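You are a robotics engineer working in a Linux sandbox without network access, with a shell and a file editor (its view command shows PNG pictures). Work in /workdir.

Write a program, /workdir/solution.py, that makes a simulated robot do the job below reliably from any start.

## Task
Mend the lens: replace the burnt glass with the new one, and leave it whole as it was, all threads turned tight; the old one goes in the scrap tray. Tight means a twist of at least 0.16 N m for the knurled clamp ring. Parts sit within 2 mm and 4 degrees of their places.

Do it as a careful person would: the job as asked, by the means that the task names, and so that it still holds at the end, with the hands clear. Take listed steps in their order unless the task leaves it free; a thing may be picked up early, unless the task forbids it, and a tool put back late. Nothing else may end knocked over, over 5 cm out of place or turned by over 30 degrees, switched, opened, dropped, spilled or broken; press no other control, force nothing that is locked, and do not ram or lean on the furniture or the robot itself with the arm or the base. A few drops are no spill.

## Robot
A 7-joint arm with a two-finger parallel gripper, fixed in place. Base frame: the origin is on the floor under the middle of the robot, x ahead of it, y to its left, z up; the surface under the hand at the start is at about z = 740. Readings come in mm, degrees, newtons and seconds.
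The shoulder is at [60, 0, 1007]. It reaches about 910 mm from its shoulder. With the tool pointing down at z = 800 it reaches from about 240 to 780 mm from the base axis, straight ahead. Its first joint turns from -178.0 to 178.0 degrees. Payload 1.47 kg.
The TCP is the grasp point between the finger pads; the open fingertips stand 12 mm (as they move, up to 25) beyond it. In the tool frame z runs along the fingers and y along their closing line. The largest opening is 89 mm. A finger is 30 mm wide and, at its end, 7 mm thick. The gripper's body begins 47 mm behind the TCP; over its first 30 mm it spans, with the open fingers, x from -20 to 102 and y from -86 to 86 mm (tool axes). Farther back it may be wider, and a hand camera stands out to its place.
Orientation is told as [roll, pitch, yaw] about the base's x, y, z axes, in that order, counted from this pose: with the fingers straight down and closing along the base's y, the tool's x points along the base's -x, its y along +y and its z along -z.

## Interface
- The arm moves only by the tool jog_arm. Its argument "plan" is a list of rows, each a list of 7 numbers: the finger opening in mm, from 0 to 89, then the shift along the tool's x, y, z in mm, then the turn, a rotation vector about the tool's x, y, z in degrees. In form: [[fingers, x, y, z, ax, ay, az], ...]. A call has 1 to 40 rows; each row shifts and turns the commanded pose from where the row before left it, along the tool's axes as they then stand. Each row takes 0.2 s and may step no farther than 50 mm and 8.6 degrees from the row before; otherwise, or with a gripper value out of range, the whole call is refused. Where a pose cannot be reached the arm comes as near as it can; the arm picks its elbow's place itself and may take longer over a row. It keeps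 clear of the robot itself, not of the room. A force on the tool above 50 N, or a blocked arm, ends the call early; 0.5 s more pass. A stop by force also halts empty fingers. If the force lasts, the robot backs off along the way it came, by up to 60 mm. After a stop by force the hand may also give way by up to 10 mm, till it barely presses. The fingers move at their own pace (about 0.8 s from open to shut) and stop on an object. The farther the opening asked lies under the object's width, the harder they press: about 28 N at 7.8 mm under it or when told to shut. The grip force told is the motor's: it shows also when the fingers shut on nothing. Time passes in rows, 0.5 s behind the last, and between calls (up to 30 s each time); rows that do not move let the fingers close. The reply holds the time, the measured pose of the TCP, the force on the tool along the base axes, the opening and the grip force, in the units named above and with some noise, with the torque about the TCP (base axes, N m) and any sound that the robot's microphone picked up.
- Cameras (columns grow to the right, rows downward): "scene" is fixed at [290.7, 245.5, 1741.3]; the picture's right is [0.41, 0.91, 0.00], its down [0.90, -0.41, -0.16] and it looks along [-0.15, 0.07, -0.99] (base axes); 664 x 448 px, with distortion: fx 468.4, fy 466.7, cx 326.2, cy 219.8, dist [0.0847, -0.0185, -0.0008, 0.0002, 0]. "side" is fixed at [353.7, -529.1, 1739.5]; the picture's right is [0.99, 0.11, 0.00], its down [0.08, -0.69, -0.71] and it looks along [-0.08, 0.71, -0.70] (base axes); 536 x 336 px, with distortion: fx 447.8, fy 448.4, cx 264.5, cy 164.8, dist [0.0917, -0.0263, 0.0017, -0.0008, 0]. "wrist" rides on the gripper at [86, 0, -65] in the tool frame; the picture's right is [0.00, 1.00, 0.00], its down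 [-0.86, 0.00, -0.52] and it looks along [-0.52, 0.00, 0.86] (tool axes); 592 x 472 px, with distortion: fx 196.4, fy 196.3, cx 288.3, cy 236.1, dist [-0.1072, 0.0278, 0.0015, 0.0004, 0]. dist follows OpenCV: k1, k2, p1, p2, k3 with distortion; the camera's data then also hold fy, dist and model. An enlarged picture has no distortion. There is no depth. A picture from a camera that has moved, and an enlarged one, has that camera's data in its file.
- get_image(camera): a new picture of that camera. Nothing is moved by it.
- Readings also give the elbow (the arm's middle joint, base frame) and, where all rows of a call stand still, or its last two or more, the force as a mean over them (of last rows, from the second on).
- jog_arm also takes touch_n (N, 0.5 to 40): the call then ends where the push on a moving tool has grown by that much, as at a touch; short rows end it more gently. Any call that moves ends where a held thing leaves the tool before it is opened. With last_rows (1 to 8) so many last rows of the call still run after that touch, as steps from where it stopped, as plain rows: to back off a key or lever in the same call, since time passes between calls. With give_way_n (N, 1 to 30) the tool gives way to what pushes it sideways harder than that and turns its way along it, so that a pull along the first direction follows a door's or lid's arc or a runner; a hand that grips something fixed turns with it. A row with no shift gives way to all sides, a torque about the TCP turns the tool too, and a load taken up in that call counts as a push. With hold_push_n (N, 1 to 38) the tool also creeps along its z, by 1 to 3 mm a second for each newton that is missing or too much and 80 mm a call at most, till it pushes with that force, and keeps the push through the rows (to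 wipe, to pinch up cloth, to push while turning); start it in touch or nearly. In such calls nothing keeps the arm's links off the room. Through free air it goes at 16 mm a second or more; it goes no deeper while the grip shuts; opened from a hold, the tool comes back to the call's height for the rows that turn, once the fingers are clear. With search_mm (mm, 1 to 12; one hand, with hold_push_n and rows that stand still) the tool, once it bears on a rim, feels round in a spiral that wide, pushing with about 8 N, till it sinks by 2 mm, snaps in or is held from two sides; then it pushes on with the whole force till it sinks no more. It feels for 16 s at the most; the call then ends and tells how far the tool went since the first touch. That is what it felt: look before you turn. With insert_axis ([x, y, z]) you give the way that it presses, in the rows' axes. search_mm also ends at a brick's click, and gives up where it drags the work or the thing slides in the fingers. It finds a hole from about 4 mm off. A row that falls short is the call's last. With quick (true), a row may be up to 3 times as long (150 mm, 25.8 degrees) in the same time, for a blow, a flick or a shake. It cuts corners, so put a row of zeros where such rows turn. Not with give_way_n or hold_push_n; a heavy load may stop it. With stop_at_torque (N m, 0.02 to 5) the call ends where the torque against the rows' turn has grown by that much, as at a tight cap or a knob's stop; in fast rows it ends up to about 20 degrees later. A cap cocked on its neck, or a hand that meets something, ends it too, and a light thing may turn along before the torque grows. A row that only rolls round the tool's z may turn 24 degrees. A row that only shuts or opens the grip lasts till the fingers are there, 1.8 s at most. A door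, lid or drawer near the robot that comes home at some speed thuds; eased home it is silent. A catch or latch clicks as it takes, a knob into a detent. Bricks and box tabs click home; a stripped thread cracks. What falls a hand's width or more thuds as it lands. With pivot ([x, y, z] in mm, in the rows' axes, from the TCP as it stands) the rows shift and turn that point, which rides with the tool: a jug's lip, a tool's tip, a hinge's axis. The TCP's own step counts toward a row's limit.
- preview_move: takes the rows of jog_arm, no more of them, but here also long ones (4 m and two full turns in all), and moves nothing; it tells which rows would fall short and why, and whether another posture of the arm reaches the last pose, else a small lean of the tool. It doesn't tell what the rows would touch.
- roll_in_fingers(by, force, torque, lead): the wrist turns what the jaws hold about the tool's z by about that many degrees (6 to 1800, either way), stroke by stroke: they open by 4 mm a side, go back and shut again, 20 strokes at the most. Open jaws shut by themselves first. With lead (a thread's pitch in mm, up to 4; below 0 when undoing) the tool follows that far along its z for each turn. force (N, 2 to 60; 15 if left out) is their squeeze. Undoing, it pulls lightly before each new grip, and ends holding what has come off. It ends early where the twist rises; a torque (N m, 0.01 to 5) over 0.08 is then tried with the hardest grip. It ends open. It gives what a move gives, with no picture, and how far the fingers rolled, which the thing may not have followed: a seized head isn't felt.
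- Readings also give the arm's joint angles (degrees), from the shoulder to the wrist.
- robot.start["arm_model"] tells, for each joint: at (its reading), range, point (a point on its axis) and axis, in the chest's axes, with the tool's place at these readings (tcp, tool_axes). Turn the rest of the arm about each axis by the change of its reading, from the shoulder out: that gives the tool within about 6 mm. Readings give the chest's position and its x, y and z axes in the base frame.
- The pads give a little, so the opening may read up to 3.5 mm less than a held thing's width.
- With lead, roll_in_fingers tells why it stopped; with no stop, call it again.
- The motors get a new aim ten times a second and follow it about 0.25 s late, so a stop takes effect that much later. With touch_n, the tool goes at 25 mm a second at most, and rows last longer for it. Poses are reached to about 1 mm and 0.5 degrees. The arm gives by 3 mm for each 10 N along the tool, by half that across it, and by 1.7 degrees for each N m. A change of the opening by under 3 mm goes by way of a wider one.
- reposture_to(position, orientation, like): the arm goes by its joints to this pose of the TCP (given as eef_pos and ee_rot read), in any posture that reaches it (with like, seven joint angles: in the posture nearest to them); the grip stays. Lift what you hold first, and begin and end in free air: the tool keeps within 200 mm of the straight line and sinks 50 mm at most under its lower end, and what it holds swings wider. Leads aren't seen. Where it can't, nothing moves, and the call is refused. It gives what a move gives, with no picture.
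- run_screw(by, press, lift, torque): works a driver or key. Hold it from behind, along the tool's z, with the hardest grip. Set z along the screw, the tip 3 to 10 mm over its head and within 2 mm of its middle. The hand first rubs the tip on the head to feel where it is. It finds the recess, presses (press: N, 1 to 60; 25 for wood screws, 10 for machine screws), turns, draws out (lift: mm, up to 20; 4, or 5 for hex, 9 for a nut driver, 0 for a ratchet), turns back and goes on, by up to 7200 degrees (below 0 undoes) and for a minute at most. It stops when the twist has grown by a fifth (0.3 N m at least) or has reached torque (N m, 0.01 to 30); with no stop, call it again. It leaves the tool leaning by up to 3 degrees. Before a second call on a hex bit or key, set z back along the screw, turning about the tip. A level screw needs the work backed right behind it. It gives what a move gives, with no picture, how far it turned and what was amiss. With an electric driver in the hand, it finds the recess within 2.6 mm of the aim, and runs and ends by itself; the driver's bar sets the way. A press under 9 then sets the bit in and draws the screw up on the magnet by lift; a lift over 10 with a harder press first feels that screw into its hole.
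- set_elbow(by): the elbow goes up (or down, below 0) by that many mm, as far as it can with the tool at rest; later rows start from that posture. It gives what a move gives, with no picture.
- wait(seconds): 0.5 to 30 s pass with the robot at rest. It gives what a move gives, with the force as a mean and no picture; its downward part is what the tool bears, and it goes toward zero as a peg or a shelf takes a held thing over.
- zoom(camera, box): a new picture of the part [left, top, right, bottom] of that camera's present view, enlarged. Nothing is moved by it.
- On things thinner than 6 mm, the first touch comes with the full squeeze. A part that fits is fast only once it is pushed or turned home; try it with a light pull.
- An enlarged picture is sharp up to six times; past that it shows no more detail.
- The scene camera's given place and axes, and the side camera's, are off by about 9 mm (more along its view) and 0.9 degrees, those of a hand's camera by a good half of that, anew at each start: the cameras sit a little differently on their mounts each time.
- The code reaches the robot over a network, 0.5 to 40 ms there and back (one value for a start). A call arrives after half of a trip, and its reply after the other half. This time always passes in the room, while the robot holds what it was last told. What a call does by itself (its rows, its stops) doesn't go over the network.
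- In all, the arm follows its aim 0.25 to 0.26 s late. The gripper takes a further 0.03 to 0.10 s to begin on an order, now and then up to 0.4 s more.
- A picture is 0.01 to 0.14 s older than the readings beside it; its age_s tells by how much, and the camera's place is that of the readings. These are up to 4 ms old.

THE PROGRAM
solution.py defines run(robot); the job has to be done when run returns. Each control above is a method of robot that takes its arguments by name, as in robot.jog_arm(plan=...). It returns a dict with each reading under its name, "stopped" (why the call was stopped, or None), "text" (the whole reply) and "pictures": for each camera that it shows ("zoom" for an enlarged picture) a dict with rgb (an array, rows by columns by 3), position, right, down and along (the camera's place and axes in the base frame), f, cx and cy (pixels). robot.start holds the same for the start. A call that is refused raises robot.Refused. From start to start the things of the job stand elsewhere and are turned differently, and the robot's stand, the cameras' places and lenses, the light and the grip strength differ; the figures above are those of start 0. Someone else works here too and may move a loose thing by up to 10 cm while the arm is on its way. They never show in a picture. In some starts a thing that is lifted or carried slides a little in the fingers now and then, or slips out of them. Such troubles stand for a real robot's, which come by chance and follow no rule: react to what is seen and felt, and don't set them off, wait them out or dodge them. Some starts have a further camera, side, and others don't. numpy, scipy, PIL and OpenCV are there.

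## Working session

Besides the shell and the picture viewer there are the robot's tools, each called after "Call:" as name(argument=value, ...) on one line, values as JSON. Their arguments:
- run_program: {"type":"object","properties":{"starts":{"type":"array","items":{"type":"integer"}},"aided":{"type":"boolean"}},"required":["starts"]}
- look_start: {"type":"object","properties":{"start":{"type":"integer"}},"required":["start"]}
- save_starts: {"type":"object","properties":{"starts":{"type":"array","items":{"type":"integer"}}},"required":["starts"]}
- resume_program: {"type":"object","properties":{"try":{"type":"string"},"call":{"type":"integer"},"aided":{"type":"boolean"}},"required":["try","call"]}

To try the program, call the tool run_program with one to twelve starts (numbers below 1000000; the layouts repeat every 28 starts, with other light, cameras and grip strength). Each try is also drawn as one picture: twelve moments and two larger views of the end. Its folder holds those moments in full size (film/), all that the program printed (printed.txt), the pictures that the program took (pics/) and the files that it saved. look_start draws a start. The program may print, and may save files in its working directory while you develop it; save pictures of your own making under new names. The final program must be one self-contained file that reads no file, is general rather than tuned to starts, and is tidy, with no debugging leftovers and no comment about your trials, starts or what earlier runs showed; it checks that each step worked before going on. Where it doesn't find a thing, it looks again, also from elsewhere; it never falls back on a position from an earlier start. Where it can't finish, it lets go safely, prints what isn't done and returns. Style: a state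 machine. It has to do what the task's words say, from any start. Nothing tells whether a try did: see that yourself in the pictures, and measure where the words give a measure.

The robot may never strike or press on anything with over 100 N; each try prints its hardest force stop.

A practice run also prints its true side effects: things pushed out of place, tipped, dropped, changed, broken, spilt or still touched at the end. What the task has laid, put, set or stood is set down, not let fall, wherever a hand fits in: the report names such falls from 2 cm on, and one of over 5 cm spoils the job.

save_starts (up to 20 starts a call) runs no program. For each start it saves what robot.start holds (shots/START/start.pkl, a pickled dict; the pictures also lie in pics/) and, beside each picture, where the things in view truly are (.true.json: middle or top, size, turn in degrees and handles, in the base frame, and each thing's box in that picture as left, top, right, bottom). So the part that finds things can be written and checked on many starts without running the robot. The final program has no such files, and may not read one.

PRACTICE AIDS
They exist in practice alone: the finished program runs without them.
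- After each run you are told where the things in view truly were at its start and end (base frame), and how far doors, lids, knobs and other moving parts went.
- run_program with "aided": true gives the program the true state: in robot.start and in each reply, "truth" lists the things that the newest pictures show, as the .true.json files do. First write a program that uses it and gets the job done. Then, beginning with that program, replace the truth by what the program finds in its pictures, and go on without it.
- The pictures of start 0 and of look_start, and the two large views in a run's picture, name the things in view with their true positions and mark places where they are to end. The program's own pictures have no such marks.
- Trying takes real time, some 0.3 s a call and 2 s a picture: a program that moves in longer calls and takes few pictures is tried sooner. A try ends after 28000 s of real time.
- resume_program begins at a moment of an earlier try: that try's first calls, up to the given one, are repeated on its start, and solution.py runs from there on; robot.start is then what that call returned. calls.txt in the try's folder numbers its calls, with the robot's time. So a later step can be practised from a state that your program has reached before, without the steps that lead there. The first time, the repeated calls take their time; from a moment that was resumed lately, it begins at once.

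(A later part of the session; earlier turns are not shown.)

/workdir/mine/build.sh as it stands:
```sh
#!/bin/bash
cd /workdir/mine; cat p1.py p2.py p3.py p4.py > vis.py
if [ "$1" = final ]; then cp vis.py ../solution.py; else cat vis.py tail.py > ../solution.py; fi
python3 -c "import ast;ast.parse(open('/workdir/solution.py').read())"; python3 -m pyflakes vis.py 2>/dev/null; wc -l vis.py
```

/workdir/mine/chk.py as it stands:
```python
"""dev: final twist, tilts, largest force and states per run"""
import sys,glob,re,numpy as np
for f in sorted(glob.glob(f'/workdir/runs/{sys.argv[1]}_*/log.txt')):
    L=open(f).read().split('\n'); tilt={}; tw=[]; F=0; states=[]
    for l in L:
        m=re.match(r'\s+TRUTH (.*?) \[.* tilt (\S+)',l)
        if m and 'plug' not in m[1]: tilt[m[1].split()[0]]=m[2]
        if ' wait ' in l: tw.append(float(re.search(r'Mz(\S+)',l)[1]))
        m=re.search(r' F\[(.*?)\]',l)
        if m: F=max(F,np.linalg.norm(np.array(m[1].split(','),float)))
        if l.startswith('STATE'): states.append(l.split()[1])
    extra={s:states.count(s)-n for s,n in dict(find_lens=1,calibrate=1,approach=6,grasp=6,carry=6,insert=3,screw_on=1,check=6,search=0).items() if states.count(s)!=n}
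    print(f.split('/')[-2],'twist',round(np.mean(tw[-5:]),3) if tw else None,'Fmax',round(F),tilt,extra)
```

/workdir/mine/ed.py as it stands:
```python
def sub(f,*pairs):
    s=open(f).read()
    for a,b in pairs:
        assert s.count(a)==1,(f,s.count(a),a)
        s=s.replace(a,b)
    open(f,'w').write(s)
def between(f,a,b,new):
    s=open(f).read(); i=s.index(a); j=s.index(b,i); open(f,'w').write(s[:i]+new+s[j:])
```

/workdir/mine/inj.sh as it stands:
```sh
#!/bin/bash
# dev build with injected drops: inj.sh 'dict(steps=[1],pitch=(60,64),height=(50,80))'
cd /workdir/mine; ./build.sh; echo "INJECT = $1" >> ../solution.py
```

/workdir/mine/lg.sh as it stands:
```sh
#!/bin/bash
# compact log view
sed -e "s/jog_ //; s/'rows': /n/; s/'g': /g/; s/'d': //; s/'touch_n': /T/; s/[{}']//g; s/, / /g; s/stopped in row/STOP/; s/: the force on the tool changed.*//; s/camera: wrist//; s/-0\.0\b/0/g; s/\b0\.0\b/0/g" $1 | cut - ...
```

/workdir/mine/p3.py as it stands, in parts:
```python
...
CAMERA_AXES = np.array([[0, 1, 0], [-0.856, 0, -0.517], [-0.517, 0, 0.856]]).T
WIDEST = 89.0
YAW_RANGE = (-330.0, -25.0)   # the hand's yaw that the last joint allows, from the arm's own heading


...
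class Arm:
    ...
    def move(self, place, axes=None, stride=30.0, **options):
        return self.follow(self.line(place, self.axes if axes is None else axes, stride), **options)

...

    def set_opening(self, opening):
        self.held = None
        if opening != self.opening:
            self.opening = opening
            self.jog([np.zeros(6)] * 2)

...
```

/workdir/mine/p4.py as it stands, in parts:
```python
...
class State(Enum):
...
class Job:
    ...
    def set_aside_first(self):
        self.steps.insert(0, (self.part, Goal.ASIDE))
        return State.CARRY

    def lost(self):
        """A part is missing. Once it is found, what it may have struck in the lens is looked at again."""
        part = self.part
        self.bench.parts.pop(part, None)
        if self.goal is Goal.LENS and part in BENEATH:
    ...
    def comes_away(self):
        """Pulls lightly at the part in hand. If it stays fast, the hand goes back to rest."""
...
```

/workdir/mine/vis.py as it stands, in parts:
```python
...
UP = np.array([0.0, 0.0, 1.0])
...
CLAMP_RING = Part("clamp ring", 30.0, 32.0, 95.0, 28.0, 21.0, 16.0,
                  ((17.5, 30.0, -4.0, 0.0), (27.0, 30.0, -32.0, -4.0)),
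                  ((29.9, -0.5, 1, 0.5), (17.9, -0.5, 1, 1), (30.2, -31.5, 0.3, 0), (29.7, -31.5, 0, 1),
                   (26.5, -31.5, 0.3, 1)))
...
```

```bash
cd /workdir/mine; python3 - <<'E'
from ed import sub
sub("p4.py", ('''                return State.CARRY
            if part is CLAMP_RING:
                return State.UNSCREW
        elif part is CLAMP_RING:
            return State.SCREW_ON
''','''                return State.CARRY
        if part is CLAMP_RING:
            return State.SCREW_ON
'''))
E
./inj.sh 'dict(steps=[],false={5:4.5})'; sed -n '/def insert/,/def check/p' p4.py
```

```text
1553 vis.py
    def insert(self):
        """Lowers the part into the lens. If it lands on a rim, it feels for the opening.

        A part that does not seem to be home is taken out for a new try, if a light pull shows it to be free.
        """
        arm, part = self.arm, self.part
        entry = part.sunk - THREAD_LENGTH * (part is CLAMP_RING) + 2.5
        arm.settle(*arm.pose_to_hold_at(self.target.centre + entry * UP, arm.yaw))
        touched = arm.feel(-(entry + 5) * UP, force=4.0)
        if touched and 1.5 < self.excess() < 7:
            arm.jog([np.zeros(6)] * 3, hold_push_n=8.0, search_mm=2.5)
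        if not touched or self.excess() > 1.5:
            arm.move(arm.place + 1.0 * UP, rest=2)
            if self.comes_away():
                return State.CARRY
        if part is CLAMP_RING:
            return State.SCREW_ON
        centred = np.append(self.target.centre[:2], arm.held_pose().centre[2] + 0.4)
        arm.settle(*arm.pose_to_hold_at(centred, arm.yaw), within=0.3, tries=10)
        self.let_go(arm.held_pose())
        return State.CHECK

    def check(self):
```

Call:
run_program(starts=[209,211,212,213], aided=true)

```text
start 209: the program ran to its end; ended at 498 s after 254 calls; force stops 0; side effects: none; picture: runs/040_start209/film.png
truly, at the start (base frame, mm): new glass middle [125.0, 487.0, 753.0], turned -115.0 degrees; green thrust ring middle [258.0, 442.0, 824.0], turned -45.0 degrees; knurled clamp ring middle [258.0, 442.0, 819.0], turned -45.0 degrees; burnt glass middle [258.0, 442.0, 814.0], turned -45.0 degrees; lens scrap top [372.0, 274.0, 744.0], turned -47.0 degrees; scrap tray middle [372.0, 274.0, 752.0], turned -47.0 degrees
truly, at the end (base frame, mm): new glass middle [259.0, 442.0, 814.0], turned -114.0 degrees; green thrust ring middle [258.0, 442.0, 824.0], turned -45.0 degrees; knurled clamp ring middle [258.0, 442.0, 819.0], turned 153.0 degrees; burnt glass middle [372.0, 277.0, 751.0], turned -45.0 degrees; lens scrap top [372.0, 274.0, 744.0], turned -47.0 degrees; scrap tray middle [372.0, 274.0, 752.0], turned -47.0 degrees; lens leaflet middle [347.0, 591.0, 873.0], turned -40.0 degrees; rubber pad middle [163.0, 524.0, 744.0], turned -37.0 degrees
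The clamp ring is set aside.
The thrust ring is set aside.
The burnt glass is laid in the scrap tray.
The new glass is fitted to the lens.
The thrust ring is fitted to the lens.
The clamp ring is tight at 0.25 N m.
The clamp ring is fitted to the lens.
The lens is mended.

start 211: the program ran to its end; ended at 496 s after 258 calls; force stops 0; side effects: none; picture: runs/040_start211/film.png
truly, at the start (base frame, mm): new glass middle [178.0, 611.0, 752.0], turned -43.0 degrees; green thrust ring middle [258.0, 513.0, 824.0], turned -45.0 degrees; knurled clamp ring middle [258.0, 513.0, 819.0], turned -45.0 degrees; burnt glass middle [258.0, 513.0, 814.0], turned -45.0 degrees; lens scrap top [325.0, 295.0, 744.0], turned -39.0 degrees; scrap tray middle [325.0, 295.0, 752.0], turned -39.0 degrees; rubber pad middle [124.0, 619.0, 744.0], turned -45.0 degrees
truly, at the end (base frame, mm): new glass middle [258.0, 512.0, 814.0], turned -46.0 degrees; green thrust ring middle [258.0, 512.0, 824.0], turned -45.0 degrees; knurled clamp ring middle [258.0, 513.0, 819.0], turned -119.0 degrees; burnt glass middle [324.0, 295.0, 751.0], turned -162.0 degrees; lens scrap top [325.0, 295.0, 744.0], turned -39.0 degrees; scrap tray middle [325.0, 295.0, 752.0], turned -39.0 degrees; lens leaflet middle [388.0, 640.0, 873.0], turned -47.0 degrees; rubber pad middle [124.0, 619.0, 744.0], turned -45.0 degrees
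The clamp ring is set aside.
The thrust ring is set aside.
The burnt glass is laid in the scrap tray.
The new glass is fitted to the lens.
The thrust ring is fitted to the lens.
The clamp ring is tight at 0.27 N m.
The clamp ring is fitted to the lens.
The lens is mended.

start 212: the program ran to its end; ended at 546 s after 285 calls; force stops 0; side effects: none; picture: runs/040_start212/film.png
truly, at the start (base frame, mm): new glass middle [191.0, 433.0, 754.0], turned -115.0 degrees; green thrust ring middle [329.0, 442.0, 824.0], turned -45.0 degrees; knurled clamp ring middle [329.0, 442.0, 819.0], turned -45.0 degrees; burnt glass middle [329.0, 442.0, 814.0], turned -45.0 degrees; lens scrap top [468.0, 275.0, 744.0], turned -66.0 degrees; rubber pad middle [186.0, 480.0, 744.0], turned -7.0 degrees; lens leaflet middle [403.0, 619.0, 873.0], turned -48.0 degrees; scrap tray middle [468.0, 275.0, 752.0], turned -66.0 degrees
truly, at the end (base frame, mm): new glass middle [329.0, 442.0, 814.0], turned -114.0 degrees; green thrust ring middle [329.0, 442.0, 824.0], turned -43.0 degrees; knurled clamp ring middle [329.0, 442.0, 819.0], turned -123.0 degrees; burnt glass middle [468.0, 277.0, 751.0], turned -46.0 degrees; lens scrap top [468.0, 275.0, 744.0], turned -66.0 degrees; scrap tray middle [468.0, 275.0, 752.0], turned -66.0 degrees; rubber pad middle [185.0, 480.0, 744.0], turned -7.0 degrees; lens leaflet middle [403.0, 619.0, 873.0], turned -48.0 degrees
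The clamp ring is set aside.
The thrust ring is set aside.
The burnt glass is laid in the scrap tray.
The new glass is fitted to the lens.
The thrust ring is set aside.
The new glass is fitted to the lens.
The thrust ring is fitted to the lens.
The clamp ring is tight at 0.26 N m.
The clamp ring is fitted to the lens.
The lens is mended.

start 213: the program ran to its end; ended at 520 s after 269 calls; force stops 0; side effects: none; picture: runs/040_start213/film.png
truly, at the start (base frame, mm): new glass middle [203.0, 556.0, 755.0], turned 120.0 degrees; green thrust ring middle [435.0, 477.0, 824.0], turned -45.0 degrees; knurled clamp ring middle [435.0, 477.0, 819.0], turned -45.0 degrees; burnt glass middle [435.0, 477.0, 814.0], turned -45.0 degrees; lens scrap top [628.0, 263.0, 744.0], turned -44.0 degrees; rubber pad middle [234.0, 575.0, 744.0], turned -42.0 degrees
truly, at the end (base frame, mm): new glass middle [435.0, 478.0, 814.0], turned 117.0 degrees; green thrust ring middle [435.0, 477.0, 824.0], turned -45.0 degrees; knurled clamp ring middle [435.0, 477.0, 819.0], turned -107.0 degrees; burnt glass middle [625.0, 262.0, 751.0], turned -165.0 degrees; lens scrap top [628.0, 263.0, 744.0], turned -44.0 degrees; scrap tray middle [628.0, 263.0, 752.0], turned -44.0 degrees; lens leaflet middle [553.0, 596.0, 873.0], turned -48.0 degrees
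The clamp ring is set aside.
The thrust ring is set aside.
The burnt glass is laid in the scrap tray.
The new glass is fitted to the lens.
The thrust ring is fitted to the lens.
The clamp ring is tight at 0.28 N m.
The clamp ring is fitted to the lens.
The lens is mended.
```

```bash
cd /workdir; for s in 209 211 212 213; do echo == $s; mine/lg.sh runs/040_start$s/log.txt 150 | awk '/INJECT false hold clamp/{p=1;n=0} p{print; n++} /STATE screw_on/{k=n} k&&n>k+4{p=0;k=0}' | grep -v "FIT\|BENCH\|n1 g0.0 \[" ; done; echo; mine/lg.sh runs/040_start212/log.txt 170 | grep -n "STATE\|PRINT" | sed -n 20,50p
```

```text
== 209
    INJECT false hold clamp ring 4.5
STATE insert clamp ring LENS cpu 24
  177 n2 g0.0 [-0.6 0.2 19.7 0 0.1 0] t332.2 p[257.5 442.6 867.3] r[0.1 0.4 19.1] F[0.3 -0.1 -0.9] Mz-0.01 w58.8 g27.9 j7 -129.6 
      TRUTH knurled clamp ring [257.0 441.0 869.0] -> [257.0 443.0 851.0] tilt 1 yaw 146.0
      TRUTH knurled clamp ring [257.0 443.0 851.0] -> [259.0 442.0 849.0] tilt 1 yaw 146.0
  180 T4.0 n31 g0.0 [-0.2 -0.1 30.5 0 0 0] t339.5 p[258.1 442.2 840.0] r[0 0.4 19.1] F[1.2 -1.4 0.7] Mz-0.02 w58.8 g27.6 j7 -128.5 STOP 26
      TRUTH knurled clamp ring [258.0 442.0 849.0] -> [258.0 442.0 824.0] tilt 0 yaw 146.0
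  181 hold_push_n: 8.0 search_mm: 2.5 n3 g0.0 [0 0 0 0 0 0] t356.6 p[257.8 441.9 838.7] r[0 -0.3 19.6] F[1.03 -0.16 6.95] Mz0.0 w58.8 g26.4 j7 -127.8 
  182 n3 g0.0 [0 0 -1.0 0 0 0] t357.8 p[257.8 441.9 838.7] r[0 -0.4 18.7] F[5.76 3.22 4.01] Mz0.01 w58.8 g26.4 j7 -126.8 
  183 T7.0 n9 g0.0 [-0.1 0 -8.0 0 0 0] t359.2 p[257.8 441.9 838.7] r[0 -0.4 18.7] F[-0.4 -0.5 0.4] Mz0.03 w58.8 g26.6 j7 -126.9 STOP 4
STATE screw_on clamp ring LENS cpu 24
  186 stop_at_torque: 0.1 n40 g0.0 [-0.5 0 0.9 1.7 0 200.0] t369.2 p[258.3 441.8 838.1] r[0 -0.4 178.8] F[2.5 1.8 -1.1] Mz0.02 w58.8 g27.0 j7 67.3 
  187 n2 g74.0 [0 0 0 0 0 0] t370.3 p[257.4 441.7 837.9] r[0 -0.4 178.7] F[0.56 0.62 -0.17] Mz-0.01 w73.9 g0.0 j7 67.4 
  188 n25 g74.0 [0 0.4 -0.3 -0.7 0.4 -197.1] t375.9 p[258.2 441.0 838.8] r[0 0 16.2] F[-0.8 -0.4 0.1] Mz-0.02 w73.9 g0.0 j7 -125.0 
  189 n1 g74.0 [-0.1 0.7 0.6 0 0 0.4] t376.6 p[258.0 442.3 837.9] r[0 0 15.6] F[-0.5 -0.4 0.7] Mz0.02 w73.9 g0.0 j7 -124.2 
== 211
    INJECT false hold clamp ring 4.5
STATE insert clamp ring LENS cpu 28
  184 n2 g0.0 [-0.7 -0.1 18.4 -0.1 0.1 0] t331.9 p[258.7 512.7 868.7] r[-0.1 0.5 19.9] F[0 -0.3 0.4] Mz-0.02 w58.4 g23.2 j7 -126.2 
      TRUTH knurled clamp ring [257.0 512.0 868.0] -> [259.0 513.0 849.0] tilt 1 yaw -126.0
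  186 T4.0 n31 g0.0 [-0.3 0.1 30.5 0 0 0] t338.9 p[258.1 512.5 843.8] r[-0.1 0.3 19.9] F[1.4 -1.0 0.6] Mz0.0 w58.4 g23.7 j7 -125.3 STOP 29
      TRUTH knurled clamp ring [258.0 513.0 850.0] -> [258.0 513.0 824.0] tilt 0 yaw -126.0
  187 hold_push_n: 8.0 search_mm: 2.5 n3 g0.0 [0 0 0 0 0 0] t356.1 p[257.9 512.7 842.3] r[-0.3 0.8 20.1] F[0.52 -0.35 7.06] Mz-0.04 w58.4 g23.5 j7 -12
  188 n3 g0.0 [0 0 -1.0 0 0 0] t357.2 p[257.9 512.7 842.3] r[-0.3 0.8 20.2] F[0.93 2.95 6.64] Mz-0.02 w58.4 g23.8 j7 -125.0 
  189 T7.0 n9 g0.0 [0.1 0 -8.0 0 0 0] t358.6 p[257.9 512.7 842.4] r[-0.3 0.8 20.2] F[0.4 3.1 -0.2] Mz0.04 w58.4 g23.6 j7 -125.0 STOP 4
STATE screw_on clamp ring LENS cpu 28
  192 stop_at_torque: 0.1 n40 g0.0 [0.2 1.1 0.9 -2.8 0.7 200.0] t368.6 p[257.9 512.5 841.3] r[-0.2 0.8 -179.5] F[3.3 6.7 -1.8] Mz0.01 w58.4 g23.1 j7 6
  193 n2 g74.0 [0 0 0 0 0 0] t370.1 p[257.9 512.5 841.3] r[-0.2 0.8 -179.5] F[0.16 0.19 0] Mz-0.01 w73.8 g0.2 j7 64.9 
  194 n25 g74.0 [0 0.1 3.5 1.2 -1.1 -198.4] t375.6 p[258.7 509.3 838.9] r[-0.3 0.1 18.6] F[-0.3 0.3 0.3] Mz0.02 w73.8 g0.0 j7 -121.5 
  195 n1 g74.0 [-0.5 3.3 1.1 -0.3 -0.1 -0.3] t376.4 p[257.1 512.7 837.3] r[0 0 18.6] F[-0.3 -0.4 -0.3] Mz-0.01 w73.8 g0.1 j7 -121.2 
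== 212
    INJECT false hold clamp ring 4.5
STATE insert clamp ring LENS cpu 32
  200 n2 g0.0 [0 -0.2 17.5 -0.1 0.2 0] t364.8 p[327.5 441.4 866.3] r[0.5 0.3 6.4] F[-0.6 0.2 -0.5] Mz0.02 w59.3 g27.5 j7 -122.6 
      TRUTH knurled clamp ring [328.0 442.0 867.0] -> [328.0 442.0 850.0] tilt 0 yaw -144.0
      TRUTH knurled clamp ring [328.0 442.0 850.0] -> [329.0 442.0 848.0] tilt 0 yaw -144.0
      TRUTH knurled clamp ring [329.0 442.0 848.0] -> [328.0 442.0 850.0] tilt 0 yaw -144.0
  203 T4.0 n31 g0.0 [0 0 30.5 0 0 0] t372.5 p[328.3 441.9 840.5] r[-0.1 0.1 6.4] F[1.1 -2.0 1.7] Mz0.03 w59.3 g27.1 j7 -120.9 STOP 28
      TRUTH knurled clamp ring [328.0 442.0 850.0] -> [329.0 442.0 824.0] tilt 0 yaw -144.0
  204 hold_push_n: 8.0 search_mm: 2.5 n3 g0.0 [0 0 0 0 0 0] t389.6 p[327.5 441.9 839.9] r[0 -0.1 4.1] F[-0.1 -1.05 6.91] Mz-0.05 w58.3 g26.2 j7 -118.0
  205 n3 g0.0 [0 0 -1.0 0 0 0] t390.8 p[327.6 441.9 839.9] r[-0.1 -0.1 3.4] F[-5.62 -9.03 7.54] Mz-0.02 w58.3 g26.3 j7 -117.4 
  206 T7.0 n9 g0.0 [0 0 -8.0 0 0 0] t393.1 p[328.8 444.3 845.3] r[0 -0.1 3.4] F[0.1 -0.3 0.1] Mz0.01 w58.3 g26.2 j7 -117.4 
      TRUTH knurled clamp ring [329.0 442.0 824.0] -> [330.0 444.0 829.0] tilt 0 yaw -143.0
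STATE carry clamp ring LENS cpu 32
  207 n7 g0.0 [1.0 -2.3 -39.4 -0.2 0.2 -15.0] t395.1 p[327.8 441.0 883.9] r[0.2 0.3 18.5] F[-0.35 0.26 -0.86] Mz0.0 w58.3 g26.5 j7 -134.2 
      TRUTH knurled clamp ring [330.0 444.0 829.0] -> [329.0 441.0 868.0] tilt 0 yaw -128.0
  208 zoom  box: [180 206 387 371]
  209 n4 g0.0 [0.5 0.8 -0.1 0.2 0.1 0] t396.9 p[327.2 441.7 884.0] r[0.2 0.3 18.5] F[-0.33 0.28 -0.94] Mz0.01 w58.3 g26.2 j7 -134.1 
    HOLD [-1.52 -0.12  0.17] [ 0.007 -0.001 -1.   ] target [328.6 441.9 839.8]
STATE insert clamp ring LENS cpu 32
  210 n2 g0.0 [0 -0.1 18.5 0.2 0.1 0] t397.9 p[327.1 441.9 865.6] r[0.2 0.3 18.5] F[0.6 -0.1 -1.4] Mz-0.01 w58.3 g25.9 j7 -133.3 
      TRUTH knurled clamp ring [328.0 442.0 868.0] -> [328.0 442.0 850.0] tilt 0 yaw -128.0
  211 T4.0 n31 g0.0 [-0.2 -0.1 30.5 0 0 0] t403.9 p[327.9 441.7 839.7] r[-0.2 0.3 18.4] F[0 -0.6 -0.1] Mz-0.01 w58.3 g26.7 j7 -131.7 STOP 27
      TRUTH knurled clamp ring [328.0 442.0 850.0] -> [329.0 442.0 824.0] tilt 0 yaw -128.0
STATE screw_on clamp ring LENS cpu 32
  213 stop_at_torque: 0.1 n40 g0.0 [-0.7 5.3 0.9 -1.0 1.0 200.0] t413.2 p[330.0 442.0 839.0] r[-0.3 0.1 178.4] F[0.9 -1.4 -1.9] Mz-0.05 w58.3 g26.5 j7
  214 n2 g74.0 [0 0 0 0 0 0] t414.5 p[329.6 442.6 839.8] r[-0.6 0.5 178.4] F[0.18 -0.5 -0.59] Mz-0.01 w73.6 g0.1 j7 59.1 
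  215 n24 g74.0 [-0.4 -0.6 0.6 0.2 -1.5 -190.3] t419.9 p[330.0 442.0 839.3] r[-0.2 0.2 8.6] F[1.4 0.3 0.4] Mz0.02 w73.6 g0.0 j7 -122.4 
  216 n1 g74.0 [1.4 0.1 0.1 -0.2 -0.2 -0.1] t420.6 p[329.1 442.6 839.4] r[0.3 0.3 9.0] F[0.8 1.6 -0.3] Mz-0.01 w73.6 g0.0 j7 -123.2 
== 213
    INJECT false hold clamp ring 4.5
STATE insert clamp ring LENS cpu 28
  196 n2 g0.0 [0.6 -0.8 18.8 0 0.2 0] t357.9 p[435.5 476.3 865.3] r[0.2 0.6 3.5] F[-0.7 -0.7 -0.2] Mz0.02 w59.2 g28.1 j7 -132.6 
      TRUTH knurled clamp ring [436.0 478.0 868.0] -> [435.0 476.0 849.0] tilt 0 yaw -114.0
  198 T4.0 n31 g0.0 [-0.6 -0.3 30.5 0 0 0] t364.6 p[435.0 477.1 840.4] r[0.4 1.0 3.4] F[1.2 -0.9 0.4] Mz-0.06 w59.2 g27.8 j7 -132.7 STOP 28
      TRUTH knurled clamp ring [435.0 477.0 849.0] -> [435.0 477.0 824.0] tilt 0 yaw -114.0
  199 hold_push_n: 8.0 search_mm: 2.5 n3 g0.0 [0 0 0 0 0 0] t381.7 p[434.8 477.2 838.9] r[0.2 1.0 5.9] F[1.15 0.15 6.82] Mz0.03 w59.2 g27.7 j7 -133.8 
  200 n3 g0.0 [0 0 -1.0 0 0 0] t382.9 p[434.8 477.1 838.8] r[0.2 1.1 6.1] F[3.81 -1.64 7.28] Mz-0.01 w59.2 g26.9 j7 -134.1 
  201 T7.0 n9 g0.0 [0.2 0 -8.0 0 0 0] t385.0 p[434.9 477.1 838.9] r[0.2 1.3 6.2] F[2.3 -1.2 -0.5] Mz-0.03 w59.2 g27.3 j7 -134.2 STOP 8
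STATE screw_on clamp ring LENS cpu 28
  204 stop_at_torque: 0.1 n40 g0.0 [0.1 -0.7 0.9 -4.5 -0.7 199.9] t395.0 p[434.9 477.4 837.9] r[0.4 1.3 166.3] F[-2.2 0.9 -0.1] Mz0.01 w59.2 g27.2 j7 
  205 n2 g74.0 [0 0 0 0 0 0] t396.1 p[435.9 476.9 838.1] r[0.4 1.3 166.3] F[-0.3 0.12 0.15] Mz0.02 w73.6 g0.0 j7 51.9 
  206 n25 g74.0 [0.1 -0.6 0.4 2.6 -0.6 -195.6] t401.6 p[434.4 477.5 838.2] r[0.2 0 1.7] F[0.8 -0.2 -0.1] Mz-0.02 w73.6 g0.1 j7 -129.0 
  207 n1 g74.0 [-0.5 -0.2 0.5 0.2 0 -0.2] t402.3 p[435.3 477.4 838.0] r[0.2 0 1.6] F[0 -0.6 -0.2] Mz0.0 w73.6 g0.1 j7 -129.0 

178:STATE set_down burnt glass TRAY cpu 23
186:STATE check burnt glass TRAY cpu 23
189:PRINT The burnt glass is laid in the scrap tray.
190:STATE approach new glass LENS cpu 23
194:STATE grasp new glass LENS cpu 24
205:STATE carry new glass LENS cpu 24
213:STATE insert new glass LENS cpu 24
229:STATE check new glass LENS cpu 24
232:PRINT The new glass is fitted to the lens.
233:STATE approach thrust ring LENS cpu 24
245:STATE search thrust ring ASIDE cpu 27
252:STATE approach thrust ring ASIDE cpu 30
257:PRINT The thrust ring is set aside.
258:STATE approach new glass LENS cpu 30
262:PRINT The new glass is fitted to the lens.
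263:STATE approach thrust ring LENS cpu 31
267:STATE grasp thrust ring LENS cpu 31
273:STATE carry thrust ring LENS cpu 31
282:STATE insert thrust ring LENS cpu 31
294:STATE check thrust ring LENS cpu 31
297:PRINT The thrust ring is fitted to the lens.
298:STATE approach clamp ring LENS cpu 31
303:STATE grasp clamp ring LENS cpu 31
315:STATE carry clamp ring LENS cpu 32
324:STATE insert clamp ring LENS cpu 32
337:STATE carry clamp ring LENS cpu 32
345:STATE insert clamp ring LENS cpu 32
350:STATE screw_on clamp ring LENS cpu 32
418:PRINT The clamp ring is tight at 0.26 N m.
421:STATE check clamp ring LENS cpu 33
424:PRINT The clamp ring is fitted to the lens.
```

```bash
cd /workdir; mine/lg.sh runs/040_start212/log.txt 170 | sed -n 233,258p
```

```text
STATE approach thrust ring LENS cpu 24
  155 n18 g60.0 [188.5 -67.1 68.0 0 -0.8 0] t292.3 p[198.3 592.7 809.1] r[0 0.3 -68.6] F[0.5 0.1 0.1] Mz-0.02 w59.9 g0.0 j7 -27.4 
      TRUTH green thrust ring [198.0 592.0 747.0] -> [149.0 659.0 747.0] tilt 0 yaw -43.0
  156 zoom  box: [218 197 348 301]
    FIT thrust ring top [197.9  579.59 754.8 ] tilt 0 sup 0.00 like False dguess [  0.  -12.6   0. ] cpu 0.1 err [ 48.9 -79.4   0.3] ttilt 0
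  157 zoom  box: [192 176 374 321]
    FIT thrust ring top [186.19 541.   743.32] tilt 11.1 sup 0.15 like False dguess [-11.7 -51.2 -11.5] cpu 0.1 err [  37.3 -119.4  -11. ] ttilt 0
    FIT thrust ring top [185.44 551.28 758.43] tilt 13.1 sup 0.14 like False dguess [-12.4 -41.    3.6] cpu 0.4 err [  37.7 -106.6    4.1] ttilt 0
    FIT thrust ring top [191.79 546.25 738.26] tilt 155.9 sup 0.18 like False dguess [ -6.1 -46.   -1.5] cpu 0.4 err [  41.9 -115.7   -1.9] ttilt 0
    FIT thrust ring top [183.86 561.53 760.77] tilt 91.9 sup 0.18 like False dguess [-21.5 -30.7  -2. ] cpu 0.4 err [  34.2 -104.9   14. ] ttilt 0
    FIT thrust ring top [179.32 568.69 772.76] tilt 33.5 sup 0.16 like False dguess [-22.8 -23.5   7.5] cpu 0.4 err [ 33.9 -88.3  19.5] ttilt 0
    FIT thrust ring top [192.82 555.78 750.76] tilt 143.8 sup 0.00 like False dguess [ -9.3 -36.4  -2.2] cpu 0.5 err [  42.3 -107.4    9.8] ttilt 0
STATE search thrust ring ASIDE cpu 27
  158 n2 g89.0 [0 0 0 0 0 0] t296.2 p[198.3 592.7 809.3] r[0 0.3 -68.6] F[0.03 0.18 -0.01] Mz0.0 w88.8 g0.0 j7 -27.4 
  159 n7 g89.0 [0.5 0 -100.5 0 0 0] t298.1 p[195.4 593.2 909.4] r[0 0.3 -68.6] F[-0.2 0.2 -1.3] Mz-0.03 w88.8 g0.1 j7 -28.6 
  160 get_image 
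  161 zoom  box: [202 88 327 188]
    FIT thrust ring top [147.4  658.63 753.82] tilt 1.0 sup 0.91 like True dguess [ 0.8  0.7 -1. ] cpu 0.3 err [-1.7 -0.5 -0.7] ttilt 0
    BENCH (plate ([329.0 442.0] 46.5)) (card ([401.0 620.0] 42.0)) (tray ([469.0 276.0] 115.5)) (pad ([185.0 482.0] 84.0))
STATE approach thrust ring ASIDE cpu 30
  162 n2 g60.0 [0 0 0 0 0 0] t303.1 p[195.7 593.2 909.5] r[0 0.3 -68.6] F[-0.03 -0.03 0.03] Mz-0.02 w60.1 g0.0 j7 -28.6 
  163 n12 g60.0 [78.3 -21.1 101.1 0 -0.3 0] t306.1 p[149.8 658.3 808.8] r[0 -0.3 -68.6] F[0.1 0.4 -0.2] Mz-0.01 w60.1 g0.0 j7 -22.1 
  164 zoom  box: [216 195 347 299]
    FIT thrust ring top [148.47 658.78 754.68] tilt 0.2 sup 0.94 like True dguess [ 1.1  0.2 -0.1] cpu 0.1 err [-0.5 -0.2  0.2] ttilt 0
PRINT The thrust ring is set aside.
STATE approach new glass LENS cpu 30
```

```bash
cd /workdir/mine; python3 - <<'E'
from ed import sub
sub("p4.py", ('''            arm.move(arm.place + 1.0 * UP, rest=2)
            if self.comes_away():
''','''            arm.ease()
            if self.comes_away():
'''))
sub("p3.py", ('''    def set_opening(self, opening):
''','''    def ease(self):
        """Takes a downward push off the tool."""
        self.move(self.place + GIVE * self.force[2] * UP, rest=2)

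    def set_opening(self, opening):
'''), ('''WIDEST = 89.0
''','''WIDEST = 89.0
GIVE = 0.3                    # how far the arm gives along the tool for each newton
'''))
E
./inj.sh 'dict(steps=[],false={3:4.5,4:4.5,5:4.5})'
```

```text
1558 vis.py
```

Call:
run_program(starts=[214,215,216,217], aided=true)

```text
start 214: the program ran to its end; ended at 596 s after 289 calls; force stops 0; side effects: none; picture: runs/041_start214/film.png
truly, at the start (base frame, mm): new glass middle [109.0, 537.0, 754.0], turned 160.0 degrees; green thrust ring middle [258.0, 442.0, 824.0], turned -45.0 degrees; knurled clamp ring middle [258.0, 442.0, 819.0], turned -45.0 degrees; burnt glass middle [258.0, 442.0, 814.0], turned -45.0 degrees; lens scrap top [418.0, 284.0, 744.0], turned -40.0 degrees; rubber pad middle [153.0, 531.0, 744.0], turned -37.0 degrees
truly, at the end (base frame, mm): new glass middle [258.0, 442.0, 814.0], turned 167.0 degrees; green thrust ring middle [259.0, 442.0, 824.0], turned -37.0 degrees; knurled clamp ring middle [258.0, 442.0, 819.0], turned -13.0 degrees; burnt glass middle [416.0, 285.0, 751.0], turned -164.0 degrees; lens scrap top [418.0, 284.0, 744.0], turned -40.0 degrees; scrap tray middle [418.0, 284.0, 752.0], turned -40.0 degrees; lens leaflet middle [375.0, 578.0, 873.0], turned -44.0 degrees; rubber pad middle [153.0, 531.0, 744.0], turned -37.0 degrees
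The clamp ring is set aside.
The thrust ring is set aside.
The burnt glass is laid in the scrap tray.
The new glass is fitted to the lens.
The thrust ring is set aside.
The thrust ring is fitted to the lens.
The clamp ring is tight at 0.25 N m.
The clamp ring is fitted to the lens.
The lens is mended.

start 215: the program ran to its end; ended at 607 s after 320 calls; force stops 0; side effects: none; picture: runs/041_start215/film.png
truly, at the start (base frame, mm): new glass middle [373.0, 412.0, 747.0], turned -126.0 degrees; green thrust ring middle [329.0, 513.0, 824.0], turned -45.0 degrees; knurled clamp ring middle [329.0, 513.0, 819.0], turned -45.0 degrees; burnt glass middle [329.0, 513.0, 814.0], turned -45.0 degrees; lens scrap top [508.0, 281.0, 744.0], turned -34.0 degrees
truly, at the end (base frame, mm): new glass middle [329.0, 512.0, 814.0], turned -133.0 degrees; green thrust ring middle [329.0, 513.0, 824.0], turned -44.0 degrees; knurled clamp ring middle [329.0, 513.0, 819.0], turned -117.0 degrees; burnt glass middle [506.0, 281.0, 751.0], turned -165.0 degrees; lens scrap top [508.0, 281.0, 744.0], turned -34.0 degrees; scrap tray middle [508.0, 281.0, 752.0], turned -34.0 degrees; lens leaflet middle [479.0, 616.0, 873.0], turned -45.0 degrees
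The clamp ring is set aside.
The thrust ring is set aside.
The burnt glass is laid in the scrap tray.
The new glass is set aside.
The new glass is fitted to the lens.
The thrust ring is fitted to the lens.
The clamp ring is tight at 0.24 N m.
The clamp ring is fitted to the lens.
The lens is mended.

start 216: the program ran to its end; ended at 570 s after 278 calls; force stops 0; side effects: none; picture: runs/041_start216/film.png
truly, at the start (base frame, mm): new glass middle [255.0, 427.0, 747.0], turned 147.0 degrees; green thrust ring middle [400.0, 442.0, 824.0], turned -45.0 degrees; knurled clamp ring middle [400.0, 442.0, 819.0], turned -45.0 degrees; burnt glass middle [400.0, 442.0, 814.0], turned -45.0 degrees; lens scrap top [512.0, 295.0, 744.0], turned -55.0 degrees; rubber pad middle [265.0, 548.0, 744.0], turned -45.0 degrees; scrap tray middle [512.0, 295.0, 752.0], turned -55.0 degrees
truly, at the end (base frame, mm): new glass middle [400.0, 442.0, 814.0], turned 143.0 degrees; green thrust ring middle [400.0, 441.0, 824.0], turned -44.0 degrees; knurled clamp ring middle [400.0, 442.0, 819.0], turned -115.0 degrees; burnt glass middle [512.0, 296.0, 751.0], turned -165.0 degrees; lens scrap top [512.0, 295.0, 744.0], turned -55.0 degrees; scrap tray middle [512.0, 295.0, 752.0], turned -55.0 degrees; lens leaflet middle [499.0, 595.0, 873.0], turned -45.0 degrees; rubber pad middle [265.0, 548.0, 744.0], turned -45.0 degrees
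The clamp ring is set aside.
The thrust ring is set aside.
The burnt glass is laid in the scrap tray.
The new glass is set aside.
The new glass is fitted to the lens.
The thrust ring is fitted to the lens.
The clamp ring is tight at 0.24 N m.
The clamp ring is fitted to the lens.
The lens is mended.

start 217: the program ran to its end; ended at 533 s after 268 calls; force stops 0; side effects: none; picture: runs/041_start217/film.png
truly, at the start (base frame, mm): new glass middle [263.0, 649.0, 747.0], turned -133.0 degrees; green thrust ring middle [435.0, 477.0, 824.0], turned -45.0 degrees; knurled clamp ring middle [435.0, 477.0, 819.0], turned -45.0 degrees; burnt glass middle [435.0, 477.0, 814.0], turned -45.0 degrees; lens scrap top [531.0, 284.0, 744.0], turned -7.0 degrees
truly, at the end (base frame, mm): new glass middle [435.0, 477.0, 814.0], turned -133.0 degrees; green thrust ring middle [435.0, 477.0, 824.0], turned -43.0 degrees; knurled clamp ring middle [435.0, 477.0, 819.0], turned -133.0 degrees; burnt glass middle [528.0, 284.0, 751.0], turned -120.0 degrees; lens scrap top [531.0, 284.0, 744.0], turned -7.0 degrees; scrap tray middle [531.0, 284.0, 752.0], turned -7.0 degrees; lens leaflet middle [493.0, 653.0, 873.0], turned -44.0 degrees; rubber pad middle [301.0, 583.0, 744.0], turned -45.0 degrees
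The clamp ring is set aside.
The thrust ring is set aside.
The burnt glass is laid in the scrap tray.
The new glass is fitted to the lens.
The thrust ring is fitted to the lens.
The clamp ring is tight at 0.25 N m.
The clamp ring is fitted to the lens.
The lens is mended.
```

```bash
cd /workdir; for s in 214 215 216 217; do echo == $s; mine/lg.sh runs/041_start$s/log.txt 160 | awk '/search_mm/{p=1;n=0} p{print; n++} /^STATE/{p=0} n>7{p=0}' | grep -v "FIT\|BENCH" | sed 's/ Mz.*j7 [-0-9.]*//; s/ r\[[^]]*\]//' ; done; python3 mine/chk.py 041
```

```text
== 214
  132 hold_push_n: 8.0 search_mm: 2.5 n3 g0.0 [0 0 0 0 0 0] t290.2 p[257.6 441.1 836.1] F[0 0.32 7.49] the tool wen
  133 n3 g0.0 [0 0 -2.2 0 0 0] t291.4 p[257.4 441.3 836.0] F[1.09 -1.09 4.65] 
  134 T7.0 n9 g0.0 [0 -0.1 -8.0 0 0 0] t293.7 p[257.0 440.8 839.4] F[1.7 2.4 -1.6] 
      TRUTH new glass [258.0 442.0 814.0] -> [257.0 441.0 817.0] tilt 3 yaw 161.0
STATE carry new glass LENS cpu 24
  165 hold_push_n: 8.0 search_mm: 2.5 n3 g0.0 [0 0 0 0 0 0] t351.2 p[257.7 440.1 843.7] F[0.81 0.5 7.63] the tool
  166 n3 g0.0 [0 0 -2.3 0 0 0] t352.4 p[257.9 440.2 843.7] F[-0.4 8.16 1.53] 
  167 T7.0 n9 g0.0 [0 -0.1 -8.0 0 0 0] t354.7 p[258.0 434.4 848.4] F[0.6 -0.3 1.2] 
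      TRUTH green thrust ring [258.0 441.0 824.0] -> [258.0 434.0 828.0] tilt 0 yaw -37.0
STATE carry thrust ring LENS cpu 25
  218 hold_push_n: 8.0 search_mm: 2.5 n3 g0.0 [0 0 0 0 0 0] t453.5 p[258.2 442.1 839.2] F[0.2 -1.78 7.45] the tool
  219 n3 g0.0 [0 0 -2.2 0 0 0] t454.7 p[258.2 442.1 839.1] F[2.06 -9.43 6.2] 
  220 T7.0 n9 g0.0 [0.1 -0.2 -8.0 0 0 0] t456.4 p[258.1 442.1 839.1] F[0.8 -1.1 0.8] STOP 6
  221 n1 g0.0 [-0.1 0 0 0 0 0] t457.1 p[258.1 442.1 839.1] F[-0.1 -0.3 0] 
STATE screw_on clamp ring LENS cpu 35
== 215
  146 hold_push_n: 8.0 search_mm: 2.5 n3 g0.0 [0 0 0 0 0 0] t299.2 p[328.9 512.5 835.8] F[-0.55 2.23 7.63] the tool
  147 n3 g0.0 [0.1 0 -2.3 0 0 0] t300.3 p[328.8 512.5 835.8] F[0.87 10.58 1.16] 
  148 T7.0 n9 g0.0 [0.3 0 -8.0 0 0 0] t302.6 p[328.9 510.0 840.9] F[0.4 6.6 -0.7] 
      TRUTH new glass [329.0 512.0 814.0] -> [329.0 511.0 819.0] tilt 11 yaw -133.0
STATE carry new glass LENS cpu 28
  200 hold_push_n: 8.0 search_mm: 2.5 n3 g0.0 [0 0 0 0 0 0] t389.8 p[327.8 515.1 844.0] F[-0.8 0.43 7.79] the too
      TRUTH green thrust ring [329.0 512.0 824.0] -> [328.0 514.0 823.0] tilt 0 yaw -44.0
  201 n3 g0.0 [0 0 -2.3 0 0 0] t390.9 p[327.7 514.6 844.0] F[-0.19 0.35 3.43] 
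  202 T7.0 n9 g0.0 [0 0 -8.0 0 0 0] t393.2 p[327.4 514.7 850.8] F[-0.2 -0.3 0.1] 
      TRUTH green thrust ring [328.0 514.0 823.0] -> [328.0 514.0 830.0] tilt 0 yaw -44.0
STATE carry thrust ring LENS cpu 32
  234 hold_push_n: 8.0 search_mm: 2.5 n3 g0.0 [0 0 0 0 0 0] t446.7 p[329.1 512.6 838.1] F[0.76 0.61 7.08] the tool 
  235 n3 g0.0 [0 0 -2.1 0 0 0] t447.8 p[328.9 513.1 840.4] F[0.41 0.39 -2.0] 
      TRUTH knurled clamp ring [329.0 513.0 824.0] -> [329.0 513.0 826.0] tilt 0 yaw -126.0
  236 T7.0 n9 g0.0 [0 -0.1 -8.0 0 0 0] t450.1 p[328.6 513.4 847.4] F[-0.7 -0.1 -0.2] 
      TRUTH knurled clamp ring [329.0 513.0 826.0] -> [328.0 513.0 833.0] tilt 0 yaw -126.0
STATE carry clamp ring LENS cpu 34
== 216
  130 hold_push_n: 8.0 search_mm: 2.5 n3 g0.0 [0 0 0 0 0 0] t284.8 p[398.5 440.4 835.7] F[1.47 -0.65 7.43] the to
  131 n3 g0.0 [0.1 0 -2.2 0 0 0] t286.0 p[398.6 440.3 835.8] F[6.44 7.93 1.37] 
  132 T7.0 n9 g0.0 [0.3 0 -8.0 0 0 0] t288.3 p[397.7 438.6 840.9] F[4.7 5.3 -2.1] 
      TRUTH new glass [399.0 442.0 814.0] -> [399.0 441.0 819.0] tilt 11 yaw 143.0
STATE carry new glass LENS cpu 23
  179 hold_push_n: 8.0 search_mm: 2.5 n3 g0.0 [0 0 0 0 0 0] t362.8 p[399.1 441.3 846.9] F[-1.14 -1.15 7.21] the tool
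      TRUTH green thrust ring [400.0 442.0 824.0] -> [399.0 441.0 824.0] tilt 3 yaw -44.0
  180 n3 g0.0 [0 0 -2.2 0 0 0] t363.9 p[399.2 440.6 849.1] F[0.03 -0.17 -0.3] 
      TRUTH green thrust ring [399.0 441.0 824.0] -> [399.0 441.0 826.0] tilt 3 yaw -44.0
  181 T7.0 n9 g0.0 [0.2 0 -8.0 0 0 0] t366.2 p[399.8 440.8 857.1] F[-0.1 0.3 -0.5] 
      TRUTH green thrust ring [399.0 441.0 826.0] -> [400.0 441.0 834.0] tilt 3 yaw -44.0
STATE carry thrust ring LENS cpu 29
  204 hold_push_n: 8.0 search_mm: 2.5 n3 g0.0 [0 0 0 0 0 0] t420.0 p[399.3 442.0 839.6] F[-0.67 0.2 7.03] the tool w
  205 n3 g0.0 [0 0 -2.1 0 0 0] t421.1 p[399.3 441.9 839.6] F[-2.74 4.6 1.46] 
  206 T7.0 n9 g0.0 [0.2 0 -8.0 0 0 0] t423.4 p[402.7 439.1 846.5] F[-1.1 0.6 -1.3] 
      TRUTH new glass [399.0 442.0 814.0] -> [400.0 442.0 814.0] tilt 2 yaw 142.0
      TRUTH green thrust ring [400.0 442.0 824.0] -> [401.0 441.0 824.0] tilt 2 yaw -45.0
      TRUTH knurled clamp ring [400.0 442.0 824.0] -> [403.0 439.0 830.0] tilt 0 yaw -124.0
STATE carry clamp ring LENS cpu 30
== 217
  175 hold_push_n: 8.0 search_mm: 2.5 n3 g0.0 [0 0 0 0 0 0] t338.0 p[435.0 476.3 844.9] F[-1.33 -0.11 7.66] the to
  176 n3 g0.0 [0 0 -2.3 0 0 0] t339.2 p[434.8 476.1 845.0] F[1.59 -0.48 6.07] 
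  177 T7.0 n9 g0.0 [0 0.1 -8.0 0 0 0] t341.5 p[432.7 476.5 848.4] F[0.9 0.4 0] 
      TRUTH new glass [435.0 477.0 814.0] -> [434.0 477.0 814.0] tilt 2 yaw -133.0
      TRUTH green thrust ring [435.0 476.0 824.0] -> [433.0 476.0 827.0] tilt 0 yaw -42.0
STATE carry thrust ring LENS cpu 24
  202 hold_push_n: 8.0 search_mm: 2.5 n3 g0.0 [0 0 0 0 0 0] t396.2 p[431.9 477.6 838.5] F[0.01 -2.72 7.13] the to
  203 n3 g0.0 [0 0 -2.1 0 0 0] t397.3 p[431.9 477.6 838.5] F[-4.23 -7.48 5.86] 
  204 T7.0 n9 g0.0 [0 -0.1 -8.0 0 0 0] t399.4 p[431.9 477.5 838.5] F[-0.9 -3.3 1.3] STOP 8
  205 n1 g0.0 [0 0.1 0 0 0 0] t400.1 p[432.0 477.6 838.5] F[-3.8 -7.9 2.4] 
STATE screw_on clamp ring LENS cpu 26
041_start214 twist 0.246 Fmax 11 {'knurled': '0', 'green': '0', 'burnt': '0', 'new': '0'} {'approach': 1, 'grasp': 1, 'carry': 4, 'insert': 2, 'check': 1}
041_start215 twist 0.242 Fmax 11 {'knurled': '0', 'green': '0', 'burnt': '0', 'new': '0'} {'approach': 2, 'grasp': 1, 'carry': 5, 'insert': 3, 'check': 1, 'search': 1}
041_start216 twist 0.242 Fmax 10 {'knurled': '0', 'green': '0', 'burnt': '0', 'new': '0'} {'approach': 1, 'grasp': 1, 'carry': 5, 'insert': 3, 'check': 1}
041_start217 twist 0.254 Fmax 10 {'knurled': '0', 'green': '0', 'burnt': '0', 'new': '0'} {'carry': 2, 'insert': 2}
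```

```bash
cd /workdir/mine; ./build.sh final; cp ../solution.py final_v3.py; diff final_v2.py final_v3.py; awk 'length>120' ../solution.py | wc -l; grep -n -i "truth\|open(\|pickle\|start [0-9]\|debug\|TODO" ../solution.py; md5sum ../solution.py
```

```text
1558 vis.py
486a487
> GIVE = 0.3                    # how far the arm gives along the tool for each newton
679a681,684
>     def ease(self):
>         """Takes a downward push off the tool."""
>         self.move(self.place + GIVE * self.force[2] * UP, rest=2)
> 
1488c1493,1496
<         """Lowers the part into the lens. If it lands on a rim, it feels for the opening."""
---
>         """Lowers the part into the lens. If it lands on a rim, it feels for the opening.
> 
>         A part that does not seem to be home is taken out for a new try, if a light pull shows it to be free.
>         """
1496c1504,1506
<             return State.CARRY
---
>             arm.ease()
>             if self.comes_away():
>                 return State.CARRY
0
fbb33f043531829c123abae1b51c6d81  ../solution.py
```

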